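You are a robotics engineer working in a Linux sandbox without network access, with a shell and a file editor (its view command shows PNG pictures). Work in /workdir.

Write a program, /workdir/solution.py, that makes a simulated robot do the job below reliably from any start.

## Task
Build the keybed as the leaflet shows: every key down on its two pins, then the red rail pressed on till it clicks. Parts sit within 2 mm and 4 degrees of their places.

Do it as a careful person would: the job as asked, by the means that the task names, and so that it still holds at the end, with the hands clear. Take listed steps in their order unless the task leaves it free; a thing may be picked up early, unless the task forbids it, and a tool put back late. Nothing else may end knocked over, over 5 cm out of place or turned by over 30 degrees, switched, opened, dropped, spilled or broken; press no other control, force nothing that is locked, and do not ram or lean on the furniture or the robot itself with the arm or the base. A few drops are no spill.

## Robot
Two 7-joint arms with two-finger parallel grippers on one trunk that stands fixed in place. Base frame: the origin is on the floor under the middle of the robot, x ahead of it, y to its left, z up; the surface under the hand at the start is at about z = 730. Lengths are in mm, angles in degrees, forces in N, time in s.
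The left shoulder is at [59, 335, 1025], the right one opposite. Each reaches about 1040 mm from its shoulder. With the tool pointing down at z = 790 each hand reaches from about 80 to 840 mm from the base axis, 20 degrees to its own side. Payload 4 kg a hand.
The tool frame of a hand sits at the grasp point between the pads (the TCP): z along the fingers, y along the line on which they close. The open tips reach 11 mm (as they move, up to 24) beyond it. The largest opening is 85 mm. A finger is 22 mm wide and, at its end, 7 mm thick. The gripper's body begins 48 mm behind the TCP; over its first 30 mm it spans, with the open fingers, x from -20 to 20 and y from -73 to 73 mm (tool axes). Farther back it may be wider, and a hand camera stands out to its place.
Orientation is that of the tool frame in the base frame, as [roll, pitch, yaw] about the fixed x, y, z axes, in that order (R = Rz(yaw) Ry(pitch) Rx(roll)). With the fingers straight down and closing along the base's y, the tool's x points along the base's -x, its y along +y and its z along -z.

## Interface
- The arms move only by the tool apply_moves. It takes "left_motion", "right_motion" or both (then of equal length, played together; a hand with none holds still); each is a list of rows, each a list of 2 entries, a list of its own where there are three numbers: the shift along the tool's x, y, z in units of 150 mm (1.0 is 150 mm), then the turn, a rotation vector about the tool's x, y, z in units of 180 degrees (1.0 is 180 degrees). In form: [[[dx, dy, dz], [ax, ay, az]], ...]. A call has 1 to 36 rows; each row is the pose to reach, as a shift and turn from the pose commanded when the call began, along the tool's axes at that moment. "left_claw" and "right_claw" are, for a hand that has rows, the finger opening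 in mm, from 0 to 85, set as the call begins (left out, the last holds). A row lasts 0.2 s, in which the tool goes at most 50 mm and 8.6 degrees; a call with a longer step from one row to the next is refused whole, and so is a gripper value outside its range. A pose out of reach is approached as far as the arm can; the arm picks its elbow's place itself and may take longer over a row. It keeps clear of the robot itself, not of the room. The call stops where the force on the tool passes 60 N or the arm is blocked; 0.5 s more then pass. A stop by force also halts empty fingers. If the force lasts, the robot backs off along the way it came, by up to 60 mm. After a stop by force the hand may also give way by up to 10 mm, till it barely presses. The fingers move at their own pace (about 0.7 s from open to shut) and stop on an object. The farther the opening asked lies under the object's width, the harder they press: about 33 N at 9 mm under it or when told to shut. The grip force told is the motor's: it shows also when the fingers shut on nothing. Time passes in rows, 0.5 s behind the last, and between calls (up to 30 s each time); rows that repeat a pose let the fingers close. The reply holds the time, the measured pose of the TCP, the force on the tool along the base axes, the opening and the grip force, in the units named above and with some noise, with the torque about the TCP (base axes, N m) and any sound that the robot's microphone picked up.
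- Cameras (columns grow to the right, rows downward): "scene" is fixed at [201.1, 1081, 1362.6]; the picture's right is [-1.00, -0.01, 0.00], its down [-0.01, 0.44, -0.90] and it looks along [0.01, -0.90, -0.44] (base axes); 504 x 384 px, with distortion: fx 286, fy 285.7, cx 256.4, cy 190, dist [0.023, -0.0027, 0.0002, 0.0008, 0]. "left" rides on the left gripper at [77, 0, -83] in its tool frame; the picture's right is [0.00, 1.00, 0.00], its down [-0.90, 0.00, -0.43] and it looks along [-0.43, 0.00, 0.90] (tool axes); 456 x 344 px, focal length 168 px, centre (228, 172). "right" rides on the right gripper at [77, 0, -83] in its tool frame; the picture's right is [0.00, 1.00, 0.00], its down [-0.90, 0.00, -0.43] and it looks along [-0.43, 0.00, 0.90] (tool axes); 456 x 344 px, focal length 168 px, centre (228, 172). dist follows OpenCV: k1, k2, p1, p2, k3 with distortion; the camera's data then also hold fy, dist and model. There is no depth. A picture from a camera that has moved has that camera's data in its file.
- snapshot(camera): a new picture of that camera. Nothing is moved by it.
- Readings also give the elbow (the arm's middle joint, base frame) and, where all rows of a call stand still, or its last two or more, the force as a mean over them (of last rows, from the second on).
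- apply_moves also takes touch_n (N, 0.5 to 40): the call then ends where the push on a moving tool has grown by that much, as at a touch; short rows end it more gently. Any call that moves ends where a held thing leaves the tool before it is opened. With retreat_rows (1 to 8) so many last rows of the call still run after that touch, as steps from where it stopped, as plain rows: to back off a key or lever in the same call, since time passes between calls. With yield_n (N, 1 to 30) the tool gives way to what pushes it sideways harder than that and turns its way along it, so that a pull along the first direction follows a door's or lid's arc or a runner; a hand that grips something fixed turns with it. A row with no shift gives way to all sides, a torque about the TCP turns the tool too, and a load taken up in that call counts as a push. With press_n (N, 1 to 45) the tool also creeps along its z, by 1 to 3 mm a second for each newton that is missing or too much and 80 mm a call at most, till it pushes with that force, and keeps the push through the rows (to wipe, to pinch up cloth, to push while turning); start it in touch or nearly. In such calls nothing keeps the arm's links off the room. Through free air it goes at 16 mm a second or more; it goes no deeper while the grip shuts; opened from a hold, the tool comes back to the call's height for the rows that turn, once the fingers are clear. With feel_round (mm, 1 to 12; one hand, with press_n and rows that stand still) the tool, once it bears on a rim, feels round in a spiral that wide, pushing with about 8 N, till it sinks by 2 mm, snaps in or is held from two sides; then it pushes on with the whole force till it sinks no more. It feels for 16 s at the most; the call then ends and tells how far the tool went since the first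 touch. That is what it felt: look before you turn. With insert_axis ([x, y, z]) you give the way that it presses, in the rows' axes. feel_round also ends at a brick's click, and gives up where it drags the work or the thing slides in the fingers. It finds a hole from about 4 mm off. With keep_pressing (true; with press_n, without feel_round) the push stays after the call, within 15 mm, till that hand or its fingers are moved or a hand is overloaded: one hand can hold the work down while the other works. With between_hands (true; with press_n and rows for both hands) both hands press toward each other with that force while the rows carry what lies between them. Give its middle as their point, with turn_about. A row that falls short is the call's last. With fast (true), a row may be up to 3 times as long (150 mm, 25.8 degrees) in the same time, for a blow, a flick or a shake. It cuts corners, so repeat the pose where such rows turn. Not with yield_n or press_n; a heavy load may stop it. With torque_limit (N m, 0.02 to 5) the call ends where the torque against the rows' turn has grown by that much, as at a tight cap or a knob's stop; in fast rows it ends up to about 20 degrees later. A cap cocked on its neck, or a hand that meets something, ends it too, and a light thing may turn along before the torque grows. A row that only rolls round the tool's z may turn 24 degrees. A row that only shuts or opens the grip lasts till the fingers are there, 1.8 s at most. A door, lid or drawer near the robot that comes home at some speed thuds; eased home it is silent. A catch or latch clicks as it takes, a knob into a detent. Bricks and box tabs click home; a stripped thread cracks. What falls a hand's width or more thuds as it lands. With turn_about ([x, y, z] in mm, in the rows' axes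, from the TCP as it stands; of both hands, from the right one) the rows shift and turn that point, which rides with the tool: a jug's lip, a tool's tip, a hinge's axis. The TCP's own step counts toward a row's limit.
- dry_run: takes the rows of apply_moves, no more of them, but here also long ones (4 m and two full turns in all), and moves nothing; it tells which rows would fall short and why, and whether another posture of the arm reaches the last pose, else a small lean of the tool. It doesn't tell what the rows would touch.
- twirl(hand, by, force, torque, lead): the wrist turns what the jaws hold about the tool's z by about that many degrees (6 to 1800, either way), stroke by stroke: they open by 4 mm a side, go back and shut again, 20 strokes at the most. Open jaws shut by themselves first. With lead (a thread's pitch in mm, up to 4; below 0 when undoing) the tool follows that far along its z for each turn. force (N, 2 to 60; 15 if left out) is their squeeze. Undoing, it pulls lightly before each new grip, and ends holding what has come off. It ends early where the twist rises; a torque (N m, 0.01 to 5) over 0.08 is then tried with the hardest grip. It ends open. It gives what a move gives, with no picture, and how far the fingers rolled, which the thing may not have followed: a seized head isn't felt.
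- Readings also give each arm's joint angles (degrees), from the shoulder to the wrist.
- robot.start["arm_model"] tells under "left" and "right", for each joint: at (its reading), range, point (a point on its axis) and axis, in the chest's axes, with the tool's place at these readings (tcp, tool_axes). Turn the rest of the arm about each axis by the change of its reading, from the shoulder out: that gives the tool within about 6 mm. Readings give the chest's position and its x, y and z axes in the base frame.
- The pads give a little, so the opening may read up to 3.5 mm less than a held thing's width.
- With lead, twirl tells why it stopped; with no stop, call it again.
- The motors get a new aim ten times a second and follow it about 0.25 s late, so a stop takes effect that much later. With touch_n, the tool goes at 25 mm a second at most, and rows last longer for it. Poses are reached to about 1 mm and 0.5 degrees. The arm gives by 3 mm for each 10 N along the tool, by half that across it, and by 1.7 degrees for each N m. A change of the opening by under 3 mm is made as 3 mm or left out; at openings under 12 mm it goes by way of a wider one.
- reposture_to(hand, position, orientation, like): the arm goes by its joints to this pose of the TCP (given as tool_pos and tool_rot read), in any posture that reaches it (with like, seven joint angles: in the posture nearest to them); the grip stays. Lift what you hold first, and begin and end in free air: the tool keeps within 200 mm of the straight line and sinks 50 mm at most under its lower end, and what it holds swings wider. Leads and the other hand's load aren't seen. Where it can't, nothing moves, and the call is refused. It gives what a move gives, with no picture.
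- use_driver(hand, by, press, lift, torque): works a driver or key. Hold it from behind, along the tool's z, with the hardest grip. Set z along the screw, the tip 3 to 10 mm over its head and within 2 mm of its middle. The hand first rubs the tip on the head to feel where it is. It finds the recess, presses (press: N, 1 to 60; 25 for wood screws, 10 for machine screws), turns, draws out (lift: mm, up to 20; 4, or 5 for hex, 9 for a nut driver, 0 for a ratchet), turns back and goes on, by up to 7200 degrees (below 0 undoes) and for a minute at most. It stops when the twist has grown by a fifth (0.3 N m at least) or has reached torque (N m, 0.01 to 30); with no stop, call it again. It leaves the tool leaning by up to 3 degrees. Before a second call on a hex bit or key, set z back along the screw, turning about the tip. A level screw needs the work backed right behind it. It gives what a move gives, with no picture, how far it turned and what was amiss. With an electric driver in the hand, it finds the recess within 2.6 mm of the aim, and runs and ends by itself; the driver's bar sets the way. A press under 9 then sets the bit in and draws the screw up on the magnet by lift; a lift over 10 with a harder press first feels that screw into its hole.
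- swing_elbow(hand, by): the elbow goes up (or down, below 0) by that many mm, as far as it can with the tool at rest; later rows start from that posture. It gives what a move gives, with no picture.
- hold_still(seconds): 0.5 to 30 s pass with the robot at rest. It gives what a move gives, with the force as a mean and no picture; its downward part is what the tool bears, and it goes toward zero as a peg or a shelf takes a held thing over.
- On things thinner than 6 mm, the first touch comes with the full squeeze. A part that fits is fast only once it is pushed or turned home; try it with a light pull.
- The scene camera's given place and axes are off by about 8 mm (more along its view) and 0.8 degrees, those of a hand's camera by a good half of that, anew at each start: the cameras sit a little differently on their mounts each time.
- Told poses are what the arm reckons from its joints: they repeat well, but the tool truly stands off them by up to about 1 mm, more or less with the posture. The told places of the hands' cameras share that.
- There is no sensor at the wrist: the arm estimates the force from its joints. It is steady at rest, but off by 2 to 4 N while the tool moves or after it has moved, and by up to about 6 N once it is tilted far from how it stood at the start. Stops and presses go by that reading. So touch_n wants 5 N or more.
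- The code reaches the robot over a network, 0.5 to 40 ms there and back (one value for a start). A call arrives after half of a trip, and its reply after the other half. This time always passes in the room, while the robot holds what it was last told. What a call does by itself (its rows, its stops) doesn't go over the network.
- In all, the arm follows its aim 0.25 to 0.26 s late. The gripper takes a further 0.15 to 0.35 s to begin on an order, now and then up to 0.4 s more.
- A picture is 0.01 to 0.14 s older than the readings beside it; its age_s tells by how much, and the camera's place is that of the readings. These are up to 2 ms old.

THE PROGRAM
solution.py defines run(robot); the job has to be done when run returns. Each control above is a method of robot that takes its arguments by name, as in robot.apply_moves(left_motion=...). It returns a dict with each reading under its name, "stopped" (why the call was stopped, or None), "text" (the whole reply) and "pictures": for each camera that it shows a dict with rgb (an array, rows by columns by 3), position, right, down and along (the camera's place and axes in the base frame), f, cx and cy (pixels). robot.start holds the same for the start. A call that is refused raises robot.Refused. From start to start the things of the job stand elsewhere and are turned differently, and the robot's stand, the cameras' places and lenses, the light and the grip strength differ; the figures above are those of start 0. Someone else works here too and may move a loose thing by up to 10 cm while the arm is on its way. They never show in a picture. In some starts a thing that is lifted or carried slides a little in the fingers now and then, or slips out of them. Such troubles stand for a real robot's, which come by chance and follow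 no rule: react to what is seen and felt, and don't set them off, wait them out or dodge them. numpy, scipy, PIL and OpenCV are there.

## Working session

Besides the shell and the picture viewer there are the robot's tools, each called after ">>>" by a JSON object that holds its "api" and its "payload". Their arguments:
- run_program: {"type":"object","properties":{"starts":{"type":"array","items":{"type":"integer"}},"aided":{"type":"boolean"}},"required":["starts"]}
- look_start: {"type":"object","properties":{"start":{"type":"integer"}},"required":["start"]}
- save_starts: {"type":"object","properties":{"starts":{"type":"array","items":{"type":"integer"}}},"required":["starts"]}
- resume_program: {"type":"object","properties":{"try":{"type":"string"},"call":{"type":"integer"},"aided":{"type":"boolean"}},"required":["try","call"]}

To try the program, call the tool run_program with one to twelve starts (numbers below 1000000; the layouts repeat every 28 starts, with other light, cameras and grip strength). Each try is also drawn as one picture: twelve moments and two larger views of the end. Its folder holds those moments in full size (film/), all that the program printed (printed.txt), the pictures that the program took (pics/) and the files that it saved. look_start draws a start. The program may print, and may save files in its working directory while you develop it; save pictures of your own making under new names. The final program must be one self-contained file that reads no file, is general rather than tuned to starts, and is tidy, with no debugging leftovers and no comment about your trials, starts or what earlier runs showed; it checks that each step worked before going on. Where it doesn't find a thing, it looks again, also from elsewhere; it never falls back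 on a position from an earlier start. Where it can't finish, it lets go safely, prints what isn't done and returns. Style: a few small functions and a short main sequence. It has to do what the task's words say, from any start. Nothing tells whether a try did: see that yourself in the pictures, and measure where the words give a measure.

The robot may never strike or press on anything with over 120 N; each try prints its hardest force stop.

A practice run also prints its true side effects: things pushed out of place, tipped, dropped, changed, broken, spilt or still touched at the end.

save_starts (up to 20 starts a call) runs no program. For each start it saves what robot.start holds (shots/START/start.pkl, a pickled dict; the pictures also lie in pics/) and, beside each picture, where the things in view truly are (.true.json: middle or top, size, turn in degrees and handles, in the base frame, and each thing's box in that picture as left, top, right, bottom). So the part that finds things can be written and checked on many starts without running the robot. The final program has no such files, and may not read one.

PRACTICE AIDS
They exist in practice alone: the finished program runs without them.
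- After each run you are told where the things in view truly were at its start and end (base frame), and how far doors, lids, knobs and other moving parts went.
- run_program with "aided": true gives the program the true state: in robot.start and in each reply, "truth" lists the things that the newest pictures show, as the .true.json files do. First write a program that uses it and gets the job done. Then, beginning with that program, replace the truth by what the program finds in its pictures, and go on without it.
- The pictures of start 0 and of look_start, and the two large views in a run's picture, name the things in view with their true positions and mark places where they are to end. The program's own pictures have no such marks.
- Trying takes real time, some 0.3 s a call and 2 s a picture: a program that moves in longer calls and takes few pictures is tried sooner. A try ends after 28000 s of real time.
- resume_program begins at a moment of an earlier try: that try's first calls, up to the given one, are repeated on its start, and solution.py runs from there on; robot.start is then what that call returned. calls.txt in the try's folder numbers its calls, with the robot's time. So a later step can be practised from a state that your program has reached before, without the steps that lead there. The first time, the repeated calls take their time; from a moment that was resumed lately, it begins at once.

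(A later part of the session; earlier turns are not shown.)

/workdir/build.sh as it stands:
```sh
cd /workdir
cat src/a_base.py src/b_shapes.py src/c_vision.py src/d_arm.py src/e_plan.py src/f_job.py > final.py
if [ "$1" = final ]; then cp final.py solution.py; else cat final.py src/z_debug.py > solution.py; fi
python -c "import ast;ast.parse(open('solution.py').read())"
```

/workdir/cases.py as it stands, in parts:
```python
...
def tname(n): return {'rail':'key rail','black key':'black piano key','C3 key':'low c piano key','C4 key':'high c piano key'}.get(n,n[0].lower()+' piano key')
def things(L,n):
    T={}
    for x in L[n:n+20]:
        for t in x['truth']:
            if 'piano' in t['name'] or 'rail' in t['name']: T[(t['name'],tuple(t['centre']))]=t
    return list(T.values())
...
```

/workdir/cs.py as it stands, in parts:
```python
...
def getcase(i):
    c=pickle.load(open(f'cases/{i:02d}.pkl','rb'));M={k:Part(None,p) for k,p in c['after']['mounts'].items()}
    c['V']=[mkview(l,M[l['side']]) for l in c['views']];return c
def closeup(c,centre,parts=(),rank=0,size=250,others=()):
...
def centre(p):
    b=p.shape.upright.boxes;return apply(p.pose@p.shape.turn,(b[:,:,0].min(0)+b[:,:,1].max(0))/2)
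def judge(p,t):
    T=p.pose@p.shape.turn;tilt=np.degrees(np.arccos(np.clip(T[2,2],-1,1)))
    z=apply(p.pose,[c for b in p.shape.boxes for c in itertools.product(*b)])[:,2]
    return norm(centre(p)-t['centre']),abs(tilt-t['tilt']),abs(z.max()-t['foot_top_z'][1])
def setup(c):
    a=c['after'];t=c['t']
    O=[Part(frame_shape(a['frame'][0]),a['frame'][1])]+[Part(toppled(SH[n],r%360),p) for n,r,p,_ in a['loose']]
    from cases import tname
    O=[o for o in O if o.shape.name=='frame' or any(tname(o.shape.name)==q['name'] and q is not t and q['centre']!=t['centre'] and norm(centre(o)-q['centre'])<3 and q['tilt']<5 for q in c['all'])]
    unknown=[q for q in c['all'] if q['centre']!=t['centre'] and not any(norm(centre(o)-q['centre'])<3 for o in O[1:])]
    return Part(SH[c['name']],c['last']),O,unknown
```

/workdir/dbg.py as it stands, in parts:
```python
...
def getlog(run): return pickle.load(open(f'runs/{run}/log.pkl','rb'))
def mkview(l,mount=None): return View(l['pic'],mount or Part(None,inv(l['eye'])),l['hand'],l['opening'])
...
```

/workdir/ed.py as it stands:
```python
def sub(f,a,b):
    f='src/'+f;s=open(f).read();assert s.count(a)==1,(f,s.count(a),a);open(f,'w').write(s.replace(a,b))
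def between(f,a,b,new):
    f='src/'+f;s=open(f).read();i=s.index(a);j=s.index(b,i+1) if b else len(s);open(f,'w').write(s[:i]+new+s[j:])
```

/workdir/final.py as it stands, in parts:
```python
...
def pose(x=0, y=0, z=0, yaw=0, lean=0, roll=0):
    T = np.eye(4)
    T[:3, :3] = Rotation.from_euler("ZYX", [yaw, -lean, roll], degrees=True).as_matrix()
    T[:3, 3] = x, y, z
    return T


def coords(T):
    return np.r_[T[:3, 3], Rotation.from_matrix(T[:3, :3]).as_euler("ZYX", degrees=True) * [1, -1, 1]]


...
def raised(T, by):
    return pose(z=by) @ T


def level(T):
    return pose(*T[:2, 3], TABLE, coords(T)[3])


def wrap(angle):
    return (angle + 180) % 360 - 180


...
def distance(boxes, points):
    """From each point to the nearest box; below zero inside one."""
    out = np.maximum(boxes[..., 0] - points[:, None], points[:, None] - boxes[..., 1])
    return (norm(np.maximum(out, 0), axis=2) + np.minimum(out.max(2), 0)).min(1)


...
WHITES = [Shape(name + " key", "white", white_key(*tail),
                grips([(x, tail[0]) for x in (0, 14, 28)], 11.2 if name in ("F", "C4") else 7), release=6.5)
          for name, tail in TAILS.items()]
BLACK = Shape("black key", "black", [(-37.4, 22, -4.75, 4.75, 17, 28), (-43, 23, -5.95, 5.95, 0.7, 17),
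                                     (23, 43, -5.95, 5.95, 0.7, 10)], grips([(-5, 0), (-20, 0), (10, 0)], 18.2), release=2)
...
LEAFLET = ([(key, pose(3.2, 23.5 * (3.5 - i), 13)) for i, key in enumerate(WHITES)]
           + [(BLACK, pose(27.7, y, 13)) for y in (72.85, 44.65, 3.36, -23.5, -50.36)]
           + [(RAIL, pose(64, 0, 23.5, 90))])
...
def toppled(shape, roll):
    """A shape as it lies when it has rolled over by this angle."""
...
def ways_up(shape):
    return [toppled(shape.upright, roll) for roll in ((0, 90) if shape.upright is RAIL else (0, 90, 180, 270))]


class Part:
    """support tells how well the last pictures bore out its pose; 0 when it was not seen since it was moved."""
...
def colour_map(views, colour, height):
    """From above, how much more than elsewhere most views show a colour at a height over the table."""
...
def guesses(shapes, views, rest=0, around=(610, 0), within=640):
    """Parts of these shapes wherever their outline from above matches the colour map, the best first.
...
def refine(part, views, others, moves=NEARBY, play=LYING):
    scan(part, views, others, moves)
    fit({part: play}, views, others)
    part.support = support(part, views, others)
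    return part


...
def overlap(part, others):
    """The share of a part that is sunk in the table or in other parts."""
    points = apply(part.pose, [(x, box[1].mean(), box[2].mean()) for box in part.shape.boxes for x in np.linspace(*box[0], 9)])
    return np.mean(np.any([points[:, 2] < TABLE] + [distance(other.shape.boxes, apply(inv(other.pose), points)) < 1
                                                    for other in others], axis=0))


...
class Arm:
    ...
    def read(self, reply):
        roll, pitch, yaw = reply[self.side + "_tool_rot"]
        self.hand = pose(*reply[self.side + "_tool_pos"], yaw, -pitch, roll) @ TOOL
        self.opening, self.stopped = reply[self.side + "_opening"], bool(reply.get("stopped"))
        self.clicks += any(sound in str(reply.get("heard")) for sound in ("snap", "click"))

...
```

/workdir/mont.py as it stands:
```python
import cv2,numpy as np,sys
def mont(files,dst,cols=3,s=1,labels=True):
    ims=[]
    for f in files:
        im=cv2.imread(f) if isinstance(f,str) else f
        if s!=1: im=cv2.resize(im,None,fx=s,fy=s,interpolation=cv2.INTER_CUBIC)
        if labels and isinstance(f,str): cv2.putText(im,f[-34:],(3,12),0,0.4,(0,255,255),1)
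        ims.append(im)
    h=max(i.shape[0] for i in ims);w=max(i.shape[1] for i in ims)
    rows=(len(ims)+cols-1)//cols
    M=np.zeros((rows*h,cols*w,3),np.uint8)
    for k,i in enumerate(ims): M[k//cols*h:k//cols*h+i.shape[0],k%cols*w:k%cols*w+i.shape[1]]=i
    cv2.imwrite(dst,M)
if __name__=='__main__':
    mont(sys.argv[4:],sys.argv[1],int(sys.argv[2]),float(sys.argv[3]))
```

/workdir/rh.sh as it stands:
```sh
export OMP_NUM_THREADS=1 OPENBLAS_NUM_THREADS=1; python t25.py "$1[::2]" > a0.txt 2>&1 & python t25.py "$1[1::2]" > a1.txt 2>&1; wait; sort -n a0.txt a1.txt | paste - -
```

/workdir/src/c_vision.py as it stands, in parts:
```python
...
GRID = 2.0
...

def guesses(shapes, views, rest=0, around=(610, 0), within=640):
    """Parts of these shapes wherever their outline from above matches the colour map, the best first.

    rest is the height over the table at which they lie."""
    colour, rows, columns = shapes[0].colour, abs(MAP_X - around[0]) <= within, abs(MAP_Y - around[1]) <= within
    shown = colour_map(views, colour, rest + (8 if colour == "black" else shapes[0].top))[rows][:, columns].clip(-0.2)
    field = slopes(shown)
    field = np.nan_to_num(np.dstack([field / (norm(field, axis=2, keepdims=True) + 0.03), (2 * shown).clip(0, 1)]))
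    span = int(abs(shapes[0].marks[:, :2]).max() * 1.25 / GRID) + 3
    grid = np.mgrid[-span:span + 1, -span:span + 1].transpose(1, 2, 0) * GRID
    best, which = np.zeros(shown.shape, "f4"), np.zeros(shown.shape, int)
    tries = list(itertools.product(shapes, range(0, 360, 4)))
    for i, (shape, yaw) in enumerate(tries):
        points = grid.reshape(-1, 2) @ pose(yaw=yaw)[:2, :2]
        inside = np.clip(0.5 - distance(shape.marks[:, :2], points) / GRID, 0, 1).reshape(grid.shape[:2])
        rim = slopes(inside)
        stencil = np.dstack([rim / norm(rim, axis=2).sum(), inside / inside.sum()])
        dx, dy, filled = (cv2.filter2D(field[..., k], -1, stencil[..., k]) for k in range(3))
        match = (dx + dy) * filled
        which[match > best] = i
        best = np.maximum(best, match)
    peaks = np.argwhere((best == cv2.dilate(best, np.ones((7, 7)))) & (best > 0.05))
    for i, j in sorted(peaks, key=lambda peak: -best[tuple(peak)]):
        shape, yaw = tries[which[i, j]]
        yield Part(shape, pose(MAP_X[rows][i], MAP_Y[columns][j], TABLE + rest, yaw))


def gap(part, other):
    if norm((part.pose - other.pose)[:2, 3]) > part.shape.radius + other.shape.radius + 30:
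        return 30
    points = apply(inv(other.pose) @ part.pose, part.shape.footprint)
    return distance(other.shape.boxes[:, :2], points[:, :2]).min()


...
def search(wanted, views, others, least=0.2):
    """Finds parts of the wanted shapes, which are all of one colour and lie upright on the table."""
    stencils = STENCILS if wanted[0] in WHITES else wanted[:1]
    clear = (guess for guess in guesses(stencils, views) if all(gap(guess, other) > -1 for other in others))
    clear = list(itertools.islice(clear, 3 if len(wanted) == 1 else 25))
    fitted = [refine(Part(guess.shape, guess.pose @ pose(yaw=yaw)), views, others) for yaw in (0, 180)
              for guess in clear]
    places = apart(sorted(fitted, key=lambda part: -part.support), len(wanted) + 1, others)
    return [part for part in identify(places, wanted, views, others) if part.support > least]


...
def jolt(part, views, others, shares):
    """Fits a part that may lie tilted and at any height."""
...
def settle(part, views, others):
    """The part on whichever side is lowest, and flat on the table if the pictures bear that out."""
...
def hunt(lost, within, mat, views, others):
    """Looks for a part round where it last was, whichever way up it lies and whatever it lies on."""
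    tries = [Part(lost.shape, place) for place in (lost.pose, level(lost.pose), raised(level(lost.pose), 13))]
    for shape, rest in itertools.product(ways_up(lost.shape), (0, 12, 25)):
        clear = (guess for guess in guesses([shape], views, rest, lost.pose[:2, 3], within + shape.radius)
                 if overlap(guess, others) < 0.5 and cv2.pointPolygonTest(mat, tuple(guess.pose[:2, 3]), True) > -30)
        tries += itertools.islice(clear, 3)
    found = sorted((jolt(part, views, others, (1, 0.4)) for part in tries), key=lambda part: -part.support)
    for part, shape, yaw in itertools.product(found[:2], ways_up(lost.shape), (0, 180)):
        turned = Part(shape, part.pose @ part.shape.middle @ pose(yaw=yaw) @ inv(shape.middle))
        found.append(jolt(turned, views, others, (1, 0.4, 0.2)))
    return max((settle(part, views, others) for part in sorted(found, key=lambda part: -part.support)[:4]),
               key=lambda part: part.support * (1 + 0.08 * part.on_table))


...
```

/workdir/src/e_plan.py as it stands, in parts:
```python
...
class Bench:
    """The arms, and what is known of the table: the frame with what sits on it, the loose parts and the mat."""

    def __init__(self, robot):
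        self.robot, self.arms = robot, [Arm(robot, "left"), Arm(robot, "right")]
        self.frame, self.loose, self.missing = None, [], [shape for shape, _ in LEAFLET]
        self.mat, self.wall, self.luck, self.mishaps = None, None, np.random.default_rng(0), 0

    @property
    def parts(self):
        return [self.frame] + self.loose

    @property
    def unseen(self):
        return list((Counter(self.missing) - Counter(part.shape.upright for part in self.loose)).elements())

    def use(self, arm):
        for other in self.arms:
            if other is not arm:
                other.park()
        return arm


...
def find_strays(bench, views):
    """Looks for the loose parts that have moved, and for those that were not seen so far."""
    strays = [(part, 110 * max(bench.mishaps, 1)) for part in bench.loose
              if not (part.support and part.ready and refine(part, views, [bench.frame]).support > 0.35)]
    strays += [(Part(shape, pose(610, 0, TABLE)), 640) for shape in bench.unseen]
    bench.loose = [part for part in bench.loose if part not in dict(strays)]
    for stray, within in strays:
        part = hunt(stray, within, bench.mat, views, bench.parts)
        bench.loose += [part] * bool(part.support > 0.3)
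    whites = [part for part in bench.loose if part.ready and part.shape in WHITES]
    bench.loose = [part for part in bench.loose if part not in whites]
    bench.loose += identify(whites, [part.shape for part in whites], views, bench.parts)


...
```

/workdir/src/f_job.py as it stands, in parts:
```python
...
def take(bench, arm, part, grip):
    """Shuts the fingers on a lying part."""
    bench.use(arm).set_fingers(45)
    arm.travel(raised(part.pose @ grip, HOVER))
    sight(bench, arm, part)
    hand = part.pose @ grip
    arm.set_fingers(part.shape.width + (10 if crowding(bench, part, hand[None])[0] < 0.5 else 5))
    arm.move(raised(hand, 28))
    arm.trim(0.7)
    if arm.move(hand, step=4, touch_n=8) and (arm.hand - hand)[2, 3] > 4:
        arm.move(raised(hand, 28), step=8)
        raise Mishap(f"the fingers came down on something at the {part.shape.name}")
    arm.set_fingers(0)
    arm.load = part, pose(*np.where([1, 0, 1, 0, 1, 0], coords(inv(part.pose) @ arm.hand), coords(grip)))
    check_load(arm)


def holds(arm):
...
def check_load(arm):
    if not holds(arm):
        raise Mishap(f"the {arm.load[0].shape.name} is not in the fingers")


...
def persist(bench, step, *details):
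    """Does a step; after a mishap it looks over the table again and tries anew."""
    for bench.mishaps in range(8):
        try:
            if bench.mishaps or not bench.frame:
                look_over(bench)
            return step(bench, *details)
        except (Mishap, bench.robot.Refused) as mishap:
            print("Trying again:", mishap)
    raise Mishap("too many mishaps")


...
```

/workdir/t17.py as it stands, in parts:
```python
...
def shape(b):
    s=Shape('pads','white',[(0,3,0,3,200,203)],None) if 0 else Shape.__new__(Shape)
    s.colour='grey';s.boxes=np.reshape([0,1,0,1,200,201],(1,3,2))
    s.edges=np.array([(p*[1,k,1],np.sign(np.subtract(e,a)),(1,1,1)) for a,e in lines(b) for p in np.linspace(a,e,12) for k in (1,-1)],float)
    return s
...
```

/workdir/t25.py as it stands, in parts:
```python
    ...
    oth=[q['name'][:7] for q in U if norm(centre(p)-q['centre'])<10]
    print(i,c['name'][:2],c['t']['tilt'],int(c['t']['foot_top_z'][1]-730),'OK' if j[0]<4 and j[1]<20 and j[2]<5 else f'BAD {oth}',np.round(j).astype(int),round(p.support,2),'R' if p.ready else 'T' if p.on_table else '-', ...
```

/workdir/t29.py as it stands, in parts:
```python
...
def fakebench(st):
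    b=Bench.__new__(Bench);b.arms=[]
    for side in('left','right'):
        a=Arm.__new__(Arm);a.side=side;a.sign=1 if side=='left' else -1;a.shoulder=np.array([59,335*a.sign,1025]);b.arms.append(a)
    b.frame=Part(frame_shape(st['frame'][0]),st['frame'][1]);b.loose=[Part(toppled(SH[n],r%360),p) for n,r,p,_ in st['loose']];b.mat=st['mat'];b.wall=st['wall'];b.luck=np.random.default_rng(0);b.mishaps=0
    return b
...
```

```bash
cd /workdir; for s in 24 4 10; do echo == $s; grep -E "DROP|hunt|hand_over|draw_out|MISHAP|SOUND|frame_shift|press_n" runs/017_start$s/log.txt | cut -c1-150 | sed 's/ key//; s/\.0\([],]\)/\1/g'; done
```

```text
== 24
[50] frame_shift ([712.3, 36, 730.1, -7.4, 0, -0], []) 0s
[66] frame_shift (None, []) 0s
[125] DROP black B key [550.8, 242.8, 748.5, 7.4, -0, 0.2]
[173] hunt B from [551, 243, 749, 7, -0, 0] within 110: [552, 243, 730, 5, -0, -0] roll 0 support 0.69 25s
[195] DROP C4 black key [549.7, 82.4, 747.4, -176.2, -0, -0.1]
[243] hunt black from [550, 82, 747, -176, -0, -0] within 110: [550, 83, 730, -176, 0, -0] roll 0 support 0.48 24s
[266] DROP frame black [700.5, -85.4, 766.9, 174.5, -0.1, 55.2]
[315] hunt black from [701, -85, 767, 174, -0, 55] within 110: [700, -91, 730, 171, 1, 3] roll -90 support 0.44 26s
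[321] hand_over right
[382] hunt black from [590, -25, 730, -120, -0, 0] within 110: [589, -25, 730, -119, 0, -0] roll 0 support 0.46 26s
[393] DROP frame black [687, -83.7, 765.6, -5.5, -0, -54.9]
[442] hunt black from [687, -84, 766, -5, -0, -55] within 110: [688, -90, 730, -2, 0, 0] roll 0 support 0.46 23s
== 4
[50] frame_shift (None, []) 0s
[55] MISHAP the C3 is not where it was
[101] hunt C3 from [456, -57, 730, -4, 0, -0] within 110: [441, -165, 754, -177, 2, -7] roll 180 support 0.23 23s
[101] MISHAP the C3 is not to be seen
[147] hunt C3 from [610, 0, 730, 0, -0, 0] within 640: [413, -90, 730, -4, -0, -0] roll 0 support 0.61 45s
[196] DROP frame A [557, -39.9, 748.6, 90.2, -0, -0.1]
[245] hunt A from [557, -40, 749, 90, -0, -0] within 110: [556, -39, 730, 89, -0, -0] roll 0 support 0.65 30s
[268] DROP frame black [647.7, 134.6, 747.4, 0.5, -0, 0.2]
[316] hunt black from [648, 135, 747, 0, -0, 0] within 110: [647, 135, 730, 0, 0, 0] roll 0 support 0.36 23s
[316] hunt A from [540, -100, 730, 120, -0, 0] within 110: [540, -100, 730, 120, 0, 0] roll 0 support 0.68 28s
[316] draw_out black
[320]   follow right [661.1, 155.1, 783.3, 0.4, 25, 0] {'press_n': 6} err [1.1, 0.7, -0.5, -0.1, 0, 0.2] stop  F [-1.3, -1.6, 4.3] open 0.0 
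[321] draw_out [671.3, 155.1, 730, 0.4, 0, 0] 0s
[334] DROP frame black [657.8, -112.9, 765.9, -179.8, 0.5, 55]
[383] hunt black from [658, -113, 766, -180, 0, 55] within 110: [662, -120, 730, -162, 0, -0] roll -90 support 0.50 24s
[383] hunt black from [671, 155, 730, 0, 0, 0] within 110: [670, 155, 730, 0, -0, 0] roll 0 support 0.40 22s
[442] hunt black from [665, -175, 730, 100, -0, 0] within 110: [665, -175, 730, 100, 0, -0] roll -90 support 0.54 21s
[450] hand_over right
[511] hunt black from [465, -75, 730, -40, -0, 0] within 110: [466, -75, 730, -40, 0, -0] roll 0 support 0.46 22s
[522] DROP frame black [557.6, -17, 767, 90.3, -0.1, -55.1]
[570] hunt black from [558, -17, 767, 90, -0, -55] within 110: [548, -15, 730, 94, -0, 0] roll 0 support 0.46 27s
== 10
[50] frame_shift (None, []) 0s
[102] DROP frame A [675.8, 18.4, 749.1, 0.2, -0.1, -0.1]
[150] hunt A from [676, 18, 749, 0, -0, -0] within 110: [676, 23, 730, 3, 0, 0] roll 0 support 0.71 28s
[150] draw_out A
[156]   follow left [655.5, 49.1, 772.5, 3, 10, 0] {'press_n': 6} err [1.8, -2.1, -0.4, -0, 0.4, -0.2] stop  F [2.4, -1.4, 6.3] open 0.0 [11.3
[157] draw_out [659.7, 51.1, 729.9, 3, 0, 0] 0s
[179] DROP frame black [685.3, 18.9, 747.9, 0.4, 0.1, -0.1]
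[227] hunt black from [685, 19, 748, 0, 0, -0] within 110: [687, 19, 730, -1, -0, 0] roll 0 support 0.45 25s
[227] hunt A from [665, 75, 730, -140, -0, 0] within 110: [665, 75, 730, -140, 0, 0] roll 0 support 0.72 31s
[227] draw_out black
[233]   follow left [706.6, 39.1, 783.2, 179.3, -10, 0] {'press_n': 6} err [-2.5, 2.5, -0.5, -0.1, -0.2, 0.5] stop  F [-0.1, -1.8, 7.1] open 0.0 [
[234] draw_out [711, 39.3, 730, -0.7, -0, 0] 0s
[244] DROP frame black [686.5, 18.9, 766.1, 179.9, 0.3, 55.1]
[292] hunt black from [686, 19, 766, 180, 0, 55] within 110: [623, -115, 740, -91, 5, 12] roll 0 support 0.33 23s
[298] MISHAP the black is not in the fingers
[346] hunt black from [623, -115, 739, -90, 5, 12] within 110: [623, -114, 739, 91, -0, 2] roll 0 support 0.35 23s
[352] MISHAP the black is not in the fingers
[400] hunt black from [623, -114, 739, 91, 0, 2] within 220: [691, 13, 742, -180, 5, 2] roll 0 support 0.34 33s
[408] MISHAP the black is not in the fingers
[456] hunt black from [691, 13, 742, -180, 5, 2] within 330: [702, 6, 755, 0, 0, -44] roll -90 support 0.33 39s
[456] draw_out black
[462]   follow left [671.2, 52.4, 763.8, 180.4, -0.4, 43.6] {'press_n': 6} err [-3.6, 5.5, -7.6, -0.2, -0.5, 0.3] stop  F [5.6, -1.2, 7.4] open 0.0 [-
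[463] draw_out [671.6, 17.2, 754.6, 0.4, 0.4, -43.6] 0s
[509] hunt black from [672, 17, 755, 0, 0, -44] within 330: [666, 26, 729, 176, 1, -5] roll 90 support 0.44 44s
[509] draw_out black
[515]   follow left [693.2, 47.5, 767.2, 175.3, -9.3, -5.2] {'press_n': 6} err [0.2, 0.9, -0.2, 0.1, -0, 0.2] stop  F [-0.6, -2.4, 5.2] open 0.0 
[516] draw_out [696.4, 36.5, 728.8, 176.2, 0.7, -5.1] 0s
[562] hunt black from [696, 37, 729, 176, 1, -5] within 330: [690, 35, 730, 177, -0, 0] roll 90 support 0.38 47s
[562] draw_out black
[568]   follow left [716.8, 38.4, 767.4, 176.7, -10, 0] {'press_n': 6} err [-2, -0.3, -0.5, 0.2, -0.1, -0] stop  F [-0.5, -0.4, 5.1] open 0.0 
[569] draw_out [719.9, 23.7, 730, 176.7, -0, 0] 0s
[616] hunt black from [720, 24, 730, 177, -0, 0] within 330: [717, 24, 730, 176, -0, -0] roll 90 support 0.41 42s
[676] hunt black from [565, -50, 730, -120, -0, 0] within 330: [566, -50, 730, -120, 0, -0] roll 90 support 0.46 43s
[685] hand_over left
[746] hunt black from [565, -50, 730, -100, -0, 0] within 330: [565, -51, 730, -100, -0, -0] roll 0 support 0.54 44s
[755] DROP frame black [681.6, 18.1, 765.5, -179.8, -0.1, -54.7]
[803] hunt black from [682, 18, 766, -180, -0, -55] within 110: [691, 30, 730, 6, -0, -26] roll 90 support 0.34 22s
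[803] draw_out black
[809]   follow left [715.3, 53.4, 761.5, 6, -0.3, -25.7] {'press_n': 6} err [1.4, -5.2, -1.4, -0.4, 0.2, -0.1] stop  F [1.6, -2.3, 9.1] open 0.0 [-3
[810] draw_out [715.4, 50.7, 729.9, 6, -0.3, -25.7] 0s
[856] hunt black from [715, 51, 730, 6, -0, -26] within 110: [611, -90, 750, 89, -15, -3] roll 180 support 0.28 22s
[856] MISHAP the black is not to be seen
[902] hunt black from [610, 0, 730, 0, -0, 0] within 640: [662, -180, 746, 2, 10, -13] roll 0 support 0.28 52s
[902] MISHAP the black is not to be seen
[948] hunt black from [610, 0, 730, 0, -0, 0] within 640: [341, -27, 729, -90, -1, -17] roll 0 support 0.36 55s
[956] MISHAP the black is not in the fingers
[1004] hunt black from [341, -27, 729, -90, -1, -17] within 330: [341, -16, 729, -90, -0, -15] roll 0 support 0.34 33s
[1012] MISHAP the black is not in the fingers
[1060] hunt black from [341, -16, 729, -90, -0, -16] within 440: [714, 52, 730, -174, -0, -0] roll 90 support 0.41 42s
[1060] draw_out black
[1066]   follow left [683.4, 45.3, 767.4, 5.7, 10, 0] {'press_n': 6} err [4.2, 0.3, -1, -0, 0.4, -0.2] stop  F [3.7, 2.6, 7.8] open 0.0 [12.2,
[1067] draw_out [689.1, 31.6, 730, -174.2, -0, -0] 0s
[1113] hunt black from [689, 32, 730, -174, -0, -0] within 440: [693, 33, 728, -173, -0, -5] roll 90 support 0.44 43s
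[1121] hand_over left
[1182] hunt black from [540, 25, 730, -100, -0, 0] within 440: [542, 24, 730, -101, -0, -0] roll 0 support 0.56 47s
```

```bash
cd /workdir && cat > t30.py <<'E'
from cs import *
from cases import tname,things
from t29 import fakebench
def case(run,call):
    L=getlog(run);n=[n for n,l in enumerate(L) if 'before' in l and l['call']<call][-1];l=L[n]
    M={k:Part(None,p) for k,p in l['after']['mounts'].items()}
    return dict(V=[mkview(x,M[x['side']]) for x in L[n:n+20]],before=l['before'],after=l['after'],T=things(L,n) if l['truth'] else None)
def others_of(c):
    b=fakebench(c['after']);return b,[b.frame]+[p for p in b.loose if p.ready and any(tname(p.shape.name)==q['name'] and norm(centre(p)-q['centre'])<3 and q['tilt']<5 for q in c['T'])]
if __name__=='__main__':
    c=case('017_start4',101);b,O=others_of(c);print(len(O),[(t['centre'],t['yaw']) for t in c['T'] if t['name'].startswith('low c')])
    sh=WHITES[0]
    for g in itertools.islice(guesses([sh],c['V'],0,(456,-57),110+sh.radius),14): print(coords(g.pose)[[0,1,3]].round(),round(overlap(g,O),2),cv2.pointPolygonTest(b.mat,tuple(g.pose[:2,3]),True))
    m=colour_map(c['V'],'white',17);cv2.imwrite('v/a.png',cv2.resize(np.nan_to_num(m[:200,200:450]*100+60).clip(0,255).astype('u1')[::-1,::-1],None,fx=3,fy=3))
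E
python t30.py
```

```text
14 [([414.0, -91.0, 738.0], -94.0)]
[466. 100.  -4.] 1.0 97.0997940980436
[466.   0.   4.] 0.96 97.7800504669524
[ 474.   56. -176.] 1.0 105.39892179873108
[ 462. -136.   -4.] 1.0 94.0
[ 442. -182.   -4.] 1.0 74.0
[ 430. -182.   -4.] 0.93 62.0
[374. 108.  88.] 0.0 5.047502257303373
[366. 120. -92.] 0.0 -3.0339434053332943
[366. 110. -92.] 0.0 -2.9659177684424134
[414. -90.  -4.] 0.0 46.0
[364.  44. -92.] 0.0 -4.516902289554501
[364.  22. -92.] 0.0 -4.367245888394563
[364.  34. -92.] 0.0 -4.448876652663619
[ 456.   54. -176.] 0.7 87.41294340478213
```

View /workdir/v/a.png

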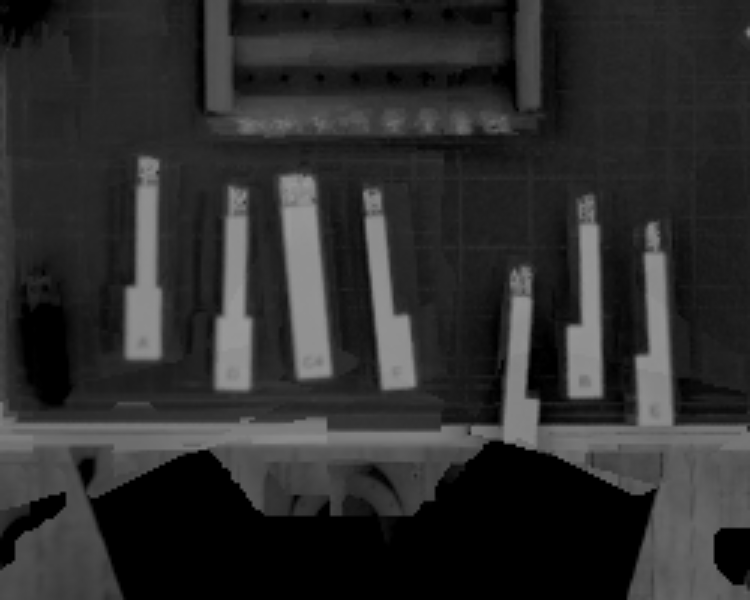

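```bash
cd /workdir && python - <<'E'
from ed import *
sub('c_vision.py','3 if len(wanted) == 1 else 25','3 if wanted[0].colour in ("tan", "red") else 25')
sub('c_vision.py','''tuple(guess.pose[:2, 3]), True) > -30)''','''tuple(guess.pose[:2, 3]), True) > 8)''')
sub('c_vision.py','''    return max((settle(part, views, others) for part in sorted(found, key=lambda part: -part.support)[:4]),
               key=lambda part: part.support * (1 + 0.08 * part.on_table))''','''    found = [settle(part, views, others) for part in sorted(found, key=lambda part: -part.support)[:4]]
    return max(found + search([lost.shape.upright], views, others),
               key=lambda part: part.support * (1 + 0.08 * part.on_table - norm((part.pose - lost.pose)[:2, 3]) / 4000))''')
sub('e_plan.py','''views, bench.parts)
        bench.loose += [part] *''','''views, bench.parts + bench.phantoms * (bench.mishaps % 3 > 0))
        bench.loose += [part] *''')
sub('e_plan.py','''        self.frame, self.loose, self.missing = None, [], [shape for shape, _ in LEAFLET]''','''        self.frame, self.loose, self.phantoms, self.missing = None, [], [], [shape for shape, _ in LEAFLET]''')
sub('e_plan.py','''the loose parts and the mat."""''','''the loose parts and the mat.

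    Phantoms are fallen parts that seemed to be seen, but on which the fingers shut in vain."""''')
sub('f_job.py','''coords(grip)))
    check_load(arm)''','''coords(grip)))
    if arm.opening < 3 and not part.on_table:
        bench.phantoms.append(Part(part.shape, part.pose))
    check_load(arm)''')
sub('f_job.py','''    for bench.mishaps in range(8):''','''    bench.phantoms.clear()
    for bench.mishaps in range(10):''')
E
cat > t31.py <<'E'
from t30 import *
cv2.setNumThreads(1)
CASES=[('017_start4',101,'C3 key',(456,-57,730,-4))]+[('017_start10',n,'black key',p) for n,p in ((292,(686,19,766,180)),(346,(686,19,766,180)),(456,(686,19,766,180)),(803,(682,18,766,180)),(856,(715,51,730,6)),(902,(715,51,730,6)),(1004,(715,51,730,6)))]
for run,call,nm,p in CASES[int(sys.argv[1])::2]:
    c=case(run,call);b,O=others_of(c)
    U=[t for t in c['T'] if t['name']==tname(nm) and not any(norm(centre(o)-t['centre'])<3 for o in O[1:])]
    t=min(U,key=lambda t:norm(np.subtract(t['centre'][:2],p[:2])))
    r=hunt(Part(SH[nm],pose(*p)),110,b.mat,c['V'],O)
    print(run,call,len(U),t['centre'],t['yaw'],t['tilt'],np.round(judge(r,t)),round(r.support,2),coords(r.pose).round(),flush=True)
    if nm[0]=='b': cv2.imwrite(f'v/c{call}.png',np.hstack([closeup(c,t['centre'],[],k,300) for k in (0,1)]))
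E
export OMP_NUM_THREADS=1 OPENBLAS_NUM_THREADS=1; (python t31.py 0 > a0.txt 2>&1 & python t31.py 1 > a1.txt 2>&1; wait); sort -n a0.txt a1.txt; python - <<'E'
import cv2
from mont import mont
mont([cv2.imread(f'/workdir/v/c{n}.png') for n in (292,456,803,856)],'/workdir/v/a.png',2)
E
```

```text
017_start10 1004 1 [712.0, 66.0, 736.0] -87.0 90 [0. 0. 0.] 0.42 [ 714.   52.  730. -174.    0.   -0.]
017_start10 292 1 [693.0, 35.0, 736.0] -104.0 90 [48. 67. 37.] 0.32 [658.  12. 751.   0.   1. -23.]
017_start10 346 1 [693.0, 35.0, 736.0] -104.0 90 [14.  0.  0.] 0.29 [ 692.   35.  730. -178.   -0.   -0.]
017_start10 456 1 [693.0, 35.0, 736.0] -104.0 90 [21. 44. 21.] 0.33 [702.   6. 755.   0.   0. -44.]
017_start10 803 1 [689.0, 48.0, 736.0] -101.0 90 [29. 26. 10.] 0.34 [691.  30. 730.   6.  -0. -26.]
017_start10 856 1 [712.0, 66.0, 736.0] -87.0 90 [1. 0. 0.] 0.4 [ 714.   52.  730. -174.   -0.   -0.]
017_start10 902 1 [712.0, 66.0, 736.0] -87.0 90 [12. 80. 17.] 0.32 [ 713.   59.  730. -173.    2.  -10.]
017_start4 101 1 [414.0, -91.0, 738.0] -94.0 0 [1. 0. 0.] 0.59 [413. -91. 730.  -4.  -0.  -0.]
```

View /workdir/v/a.png

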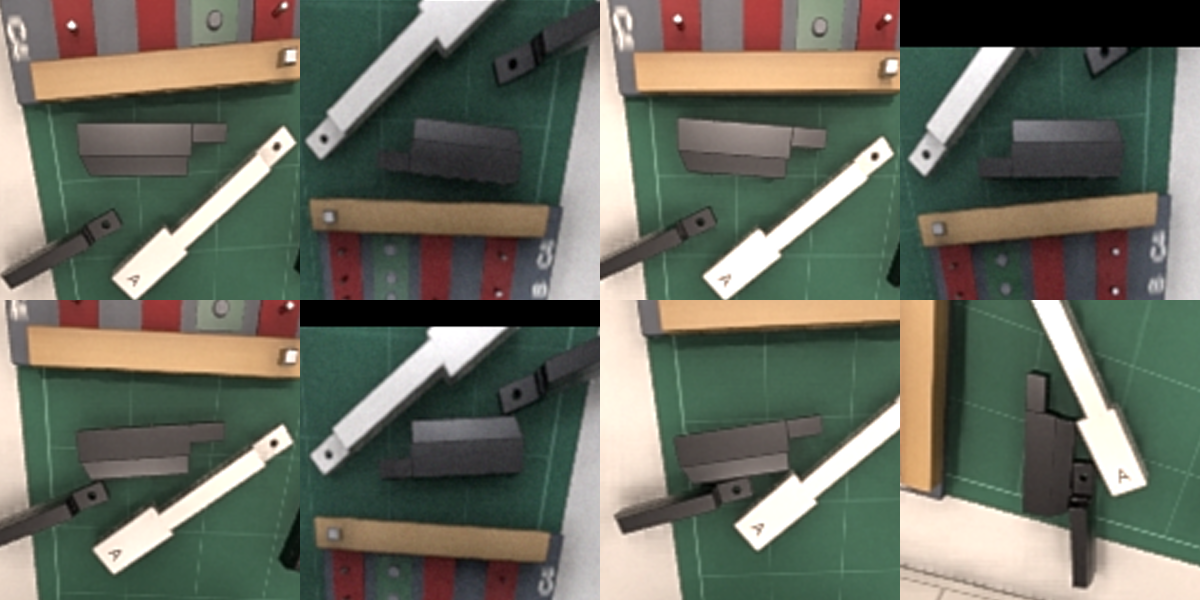

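```bash
cd /workdir && cat > t32.py <<'E'
from t30 import *
ims=[]
for call in (292,803,902):
    c=case('017_start10',call);b,O=others_of(c)
    t=[t for t in c['T'] if t['name']=='black piano key' and t['tilt']>45][0]
    sh=toppled(BLACK,90);P=pose(*t['centre'][:2],730,t['yaw']-90)@pose(*-sh.middle[:2,3])
    for yaw in (0,180):
      for roll in (90,270):
        sh=toppled(BLACK,roll);p=refine(Part(sh,pose(*t['centre'][:2],730,t['yaw']-90+yaw)@pose(*-sh.middle[:2,3])),c['V'],O);print(call,yaw,roll,coords(p.pose)[[0,1,3]].round(),round(p.support,2),end='; ')
    print()
    sh=toppled(BLACK,90)
    print([(coords(g.pose)[[0,1,3]].round().tolist(),round(float(overlap(g,O)),1)) for g in itertools.islice(guesses([sh],c['V'],0,(686,19),160),6)])
    m=colour_map(c['V'],'black',8);ims.append(cv2.cvtColor(cv2.resize(np.nan_to_num(m[150:280,280:400]*100+100).clip(0,255).astype('u1')[::-1,::-1],None,fx=3,fy=3),cv2.COLOR_GRAY2BGR))
mont(ims,'v/a.png',3)
E
python t32.py
```

```text
292 0 90 [692.  20. 176.] 0.45; 292 0 270 [694.  49. 176.] 0.31; 292 180 90 [689.  49.  -4.] 0.32; 292 180 270 [707.  19.  -4.] 0.35; 
[([758.0, 80.0, -164.0], 0.6), ([748.0, 100.0, 24.0], 0.3), ([592.0, 72.0, -108.0], 0.6), ([574.0, 78.0, 72.0], 0.7), ([668.0, 6.0, 180.0], 0.0), ([766.0, 110.0, 24.0], 0.3)]
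803 0 90 [ 691.   34. -174.] 0.45; 803 0 270 [ 687.   62. -174.] 0.31; 803 180 90 [683.  62.   6.] 0.32; 803 180 270 [690.  34.   6.] 0.31; 
[([574.0, -54.0, -108.0], 0.6), ([556.0, -50.0, 76.0], 0.6), ([592.0, 74.0, -108.0], 0.7), ([748.0, 96.0, 24.0], 0.6), ([756.0, 76.0, -168.0], 0.6), ([572.0, 78.0, 68.0], 0.7)]
902 0 90 [ 713.   52. -174.] 0.4; 902 0 270 [ 711.   81. -176.] 0.27; 902 180 90 [706.  80.   5.] 0.3; 902 180 270 [713.  52.   6.] 0.3; 
[([576.0, -52.0, -108.0], 0.7), ([556.0, -50.0, 76.0], 0.6), ([752.0, 84.0, -172.0], 0.6), ([594.0, 74.0, -108.0], 0.7), ([558.0, -32.0, 80.0], 0.4), ([748.0, 108.0, 12.0], 0.3)]
```

View /workdir/v/a.png

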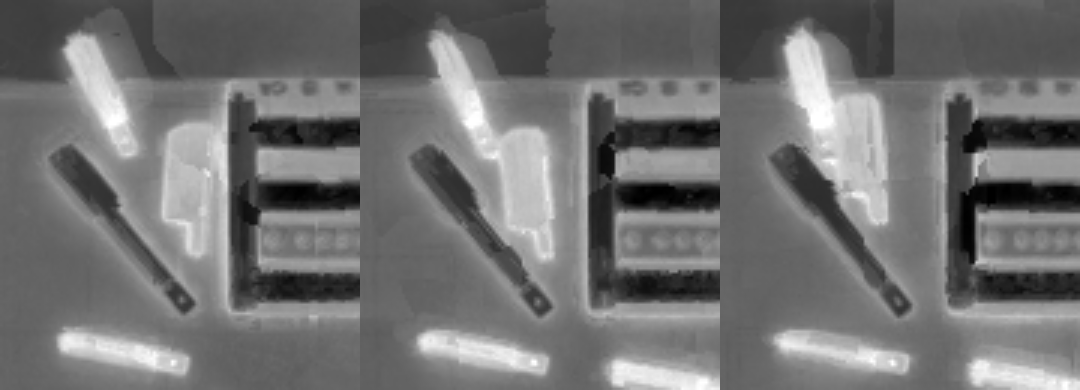

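```bash
cd /workdir && cat > t33.py <<'E'
from t30 import *
import inspect
cv2.setNumThreads(1)
src=open('src/c_vision.py').read();gs=src[src.index('def guesses('):src.index('def gap(')]
VAR={'now':gs,
 'grow1.5':gs.replace('0.5 - distance(shape.marks[:, :2], points) / GRID','0.5 - (distance(shape.marks[:, :2], points) - 1.5) / GRID'),
 'grow2.5':gs.replace('0.5 - distance(shape.marks[:, :2], points) / GRID','0.5 - (distance(shape.marks[:, :2], points) - 2.5) / GRID'),
}
CS=[]
for i in range(50):
    c=getcase(i)
    if c['name']=='black key' and c['t']['foot_top_z'][0]<733:
        lost,O,U=setup(c);CS.append((i,c['V'],c['t'],O,lost.pose[:2,3],c['after']['mat']))
for call in (292,346,456,803,856,902):
    c=case('017_start10',call);b,O=others_of(c);CS.append((call,c['V'],[t for t in c['T'] if t['name']=='black piano key' and t['tilt']>45][0],O,(686,19),b.mat))
for i,V,t,O,around,mat in CS[int(sys.argv[1])::2]:
    out=[]
    for k,s in VAR.items():
        g=dict(G);exec(s,g);r=[]
        for sh in ([BLACK] if t['tilt']<45 else [toppled(BLACK,90),toppled(BLACK,270)]):
            A=[(norm(centre(p)[:2]-t['centre'][:2])<9 and abs(wrap(2*(coords(p.pose)[3]-t['yaw']-90)))<(50 if t['tilt']<45 else 400),overlap(p,O)) for p in itertools.islice(g['guesses']([sh],V,0,around,155),60) if cv2.pointPolygonTest(mat,tuple(p.pose[:2,3]),True)>8]
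            r.append([([a for a,o in A if o<lim]+[True]).index(True) for lim in (0.5,0.2)])
        out.append(np.min(r,0).tolist())
    print(i,t['tilt'],out,flush=True)
E
export OMP_NUM_THREADS=1 OPENBLAS_NUM_THREADS=1; (python t33.py 0 > a0.txt 2>&1 & python t33.py 1 > a1.txt 2>&1; wait); sort -n a0.txt a1.txt | paste - -
```

```text
0 0 [[0, 0], [0, 0], [0, 0]]	2 0 [[0, 0], [0, 0], [0, 0]]
8 0 [[0, 0], [0, 0], [0, 0]]	12 90 [[0, 11], [1, 13], [1, 13]]
18 90 [[0, 0], [0, 0], [0, 0]]	28 90 [[2, 2], [0, 0], [0, 0]]
31 90 [[0, 0], [0, 0], [0, 0]]	37 0 [[0, 0], [0, 0], [0, 0]]
44 90 [[0, 0], [0, 0], [0, 0]]	49 0 [[1, 0], [3, 2], [3, 3]]
346 90 [[15, 10], [2, 1], [0, 0]]	803 90 [[3, 0], [0, 0], [0, 0]]
902 90 [[4, 2], [1, 0], [0, 0]]	bash:  5861 Killed                     python t33.py 1 > a1.txt 2>&1
```

```bash
cd /workdir && python - <<'E'
from ed import *
sub('c_vision.py','0.5 - distance(shape.marks[:, :2], points) / GRID','0.5 - (distance(shape.marks[:, :2], points) - shadow) / GRID')
sub('c_vision.py','''        points = grid.reshape(-1, 2) @ pose(yaw=yaw)[:2, :2]
''','''        points = grid.reshape(-1, 2) @ pose(yaw=yaw)[:2, :2]
        shadow = 2.3 * (colour == "black" and shape is not BLACK)
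''')
sub('c_vision.py','itertools.islice(clear, 3)\n    found = sorted','itertools.islice(clear, 3 if rest else 5)\n    found = sorted')
E
export OMP_NUM_THREADS=1 OPENBLAS_NUM_THREADS=1; (python t31.py 0 > a0.txt 2>&1 & python t31.py 1 > a1.txt 2>&1; wait); sort -n a0.txt a1.txt; sh rh.sh "[1,2,10,11,16,17,18,28,31,33,35,41,42,43,44,49,3,5,21,25,34,38,40,46]"
```

```text
017_start10 1004 1 [712.0, 66.0, 736.0] -87.0 90 [0. 0. 0.] 0.42 [ 714.   52.  730. -174.    0.   -0.]
017_start10 292 1 [693.0, 35.0, 736.0] -104.0 90 [0. 0. 0.] 0.45 [692.  20. 730. 176.   0.  -0.]
017_start10 346 1 [693.0, 35.0, 736.0] -104.0 90 [0. 0. 0.] 0.46 [692.  21. 730. 176.   0.   0.]
017_start10 456 1 [693.0, 35.0, 736.0] -104.0 90 [0. 0. 0.] 0.43 [692.  21. 730. 176.   0.  -0.]
017_start10 803 1 [689.0, 48.0, 736.0] -101.0 90 [0. 0. 0.] 0.45 [ 691.   34.  730. -174.    0.   -0.]
017_start10 856 1 [712.0, 66.0, 736.0] -87.0 90 [1. 0. 0.] 0.4 [ 714.   52.  730. -174.   -0.   -0.]
017_start10 902 1 [712.0, 66.0, 736.0] -87.0 90 [0. 0. 0.] 0.4 [ 713.   52.  730. -174.   -0.   -0.]
017_start4 101 1 [414.0, -91.0, 738.0] -94.0 0 [1. 0. 0.] 0.59 [413. -91. 730.  -4.  -0.  -0.]
1 bl 90 12 OK [0 0 0] 0.56 T 33s	2 bl 0 28 OK [0 0 0] 0.53 R 32s
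3 G  180 17 BAD [] [  1 180   0] 0.4 R 45s	5 D  180 17 OK [1 0 0] 0.71 T 50s
10 bl 24 52 OK [1 1 2] 0.41 - 32s	11 bl 90 12 OK [0 0 0] 0.45 T 31s
16 bl 0 45 OK [1 0 1] 0.47 - 31s	17 bl 91 25 OK [1 1 1] 0.48 - 32s
18 bl 90 12 OK [1 0 0] 0.46 T 35s	21 E  90 22 OK [1 0 0] 0.63 T 44s
25 B  57 52 BAD [] [0 1 8] 0.55 - 46s	28 bl 90 12 OK [0 0 0] 0.45 T 33s
31 bl 90 12 OK [1 0 0] 0.49 T 35s	33 bl 66 35 OK [0 1 1] 0.45 - 35s
34 F  39 47 OK [1 3 5] 0.53 - 46s	35 bl 0 45 OK [1 1 0] 0.39 - 34s
38 C4 90 22 OK [0 0 0] 0.57 T 46s	40 ra 85 43 OK [2 6 1] 0.41 - 31s
41 bl 0 58 BAD [] [57  9  3] 0.39 - 35s	42 bl 90 12 OK [2 0 0] 0.49 T 35s
43 bl 0 58 OK [2 1 1] 0.45 - 36s	44 bl 90 12 OK [1 0 0] 0.41 T 34s
46 ra 0 48 OK [1 1 1] 0.51 - 29s	49 bl 0 28 OK [1 0 0] 0.4 R 35s
```

```bash
cd /workdir && python - <<'E'
from ed import *
between('c_vision.py','def hunt(','def calibrate','''def hunt(lost, within, mat, views, others):
    """Looks for a part round where it last was, whichever way up it lies and whatever it lies on."""
    def doubt(part):
        return part.support * (norm((part.pose - lost.pose)[:2, 3]) / 4000 - 1 - 0.08 * part.on_table)

    tries = [Part(lost.shape, place) for place in (lost.pose, level(lost.pose), raised(level(lost.pose), 13))]
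    for shape, rest in itertools.product(ways_up(lost.shape), (0, 12, 25)):
        clear = (guess for guess in guesses([shape], views, rest, lost.pose[:2, 3], within + shape.radius)
                 if overlap(guess, others) < 0.5 and cv2.pointPolygonTest(mat, tuple(guess.pose[:2, 3]), True) > 8)
        tries += itertools.islice(clear, 3 if rest else 5)
    found = [jolt(part, views, others, (1, 0.4)) for part in tries] + search([lost.shape.upright], views, others)
    for part, shape, yaw in itertools.product(sorted(found, key=doubt)[:2], ways_up(lost.shape), (0, 180)):
        turned = Part(shape, part.pose @ part.shape.middle @ pose(yaw=yaw) @ inv(shape.middle))
        found.append(jolt(turned, views, others, (1, 0.4, 0.2)))
    return min((settle(part, views, others) for part in sorted(found, key=doubt)[:4]), key=doubt)


''')
E
sh rh.sh "[3,41,13,9]"; sh build.sh
```

```text
3 G  180 17 OK [0 0 0] 0.7 T 44s	9 G  0 17 OK [1 0 0] 0.69 R 46s
13 F  180 17 OK [1 0 0] 0.7 T 46s	41 bl 0 58 BAD [] [57  9  3] 0.39 - 32s
```

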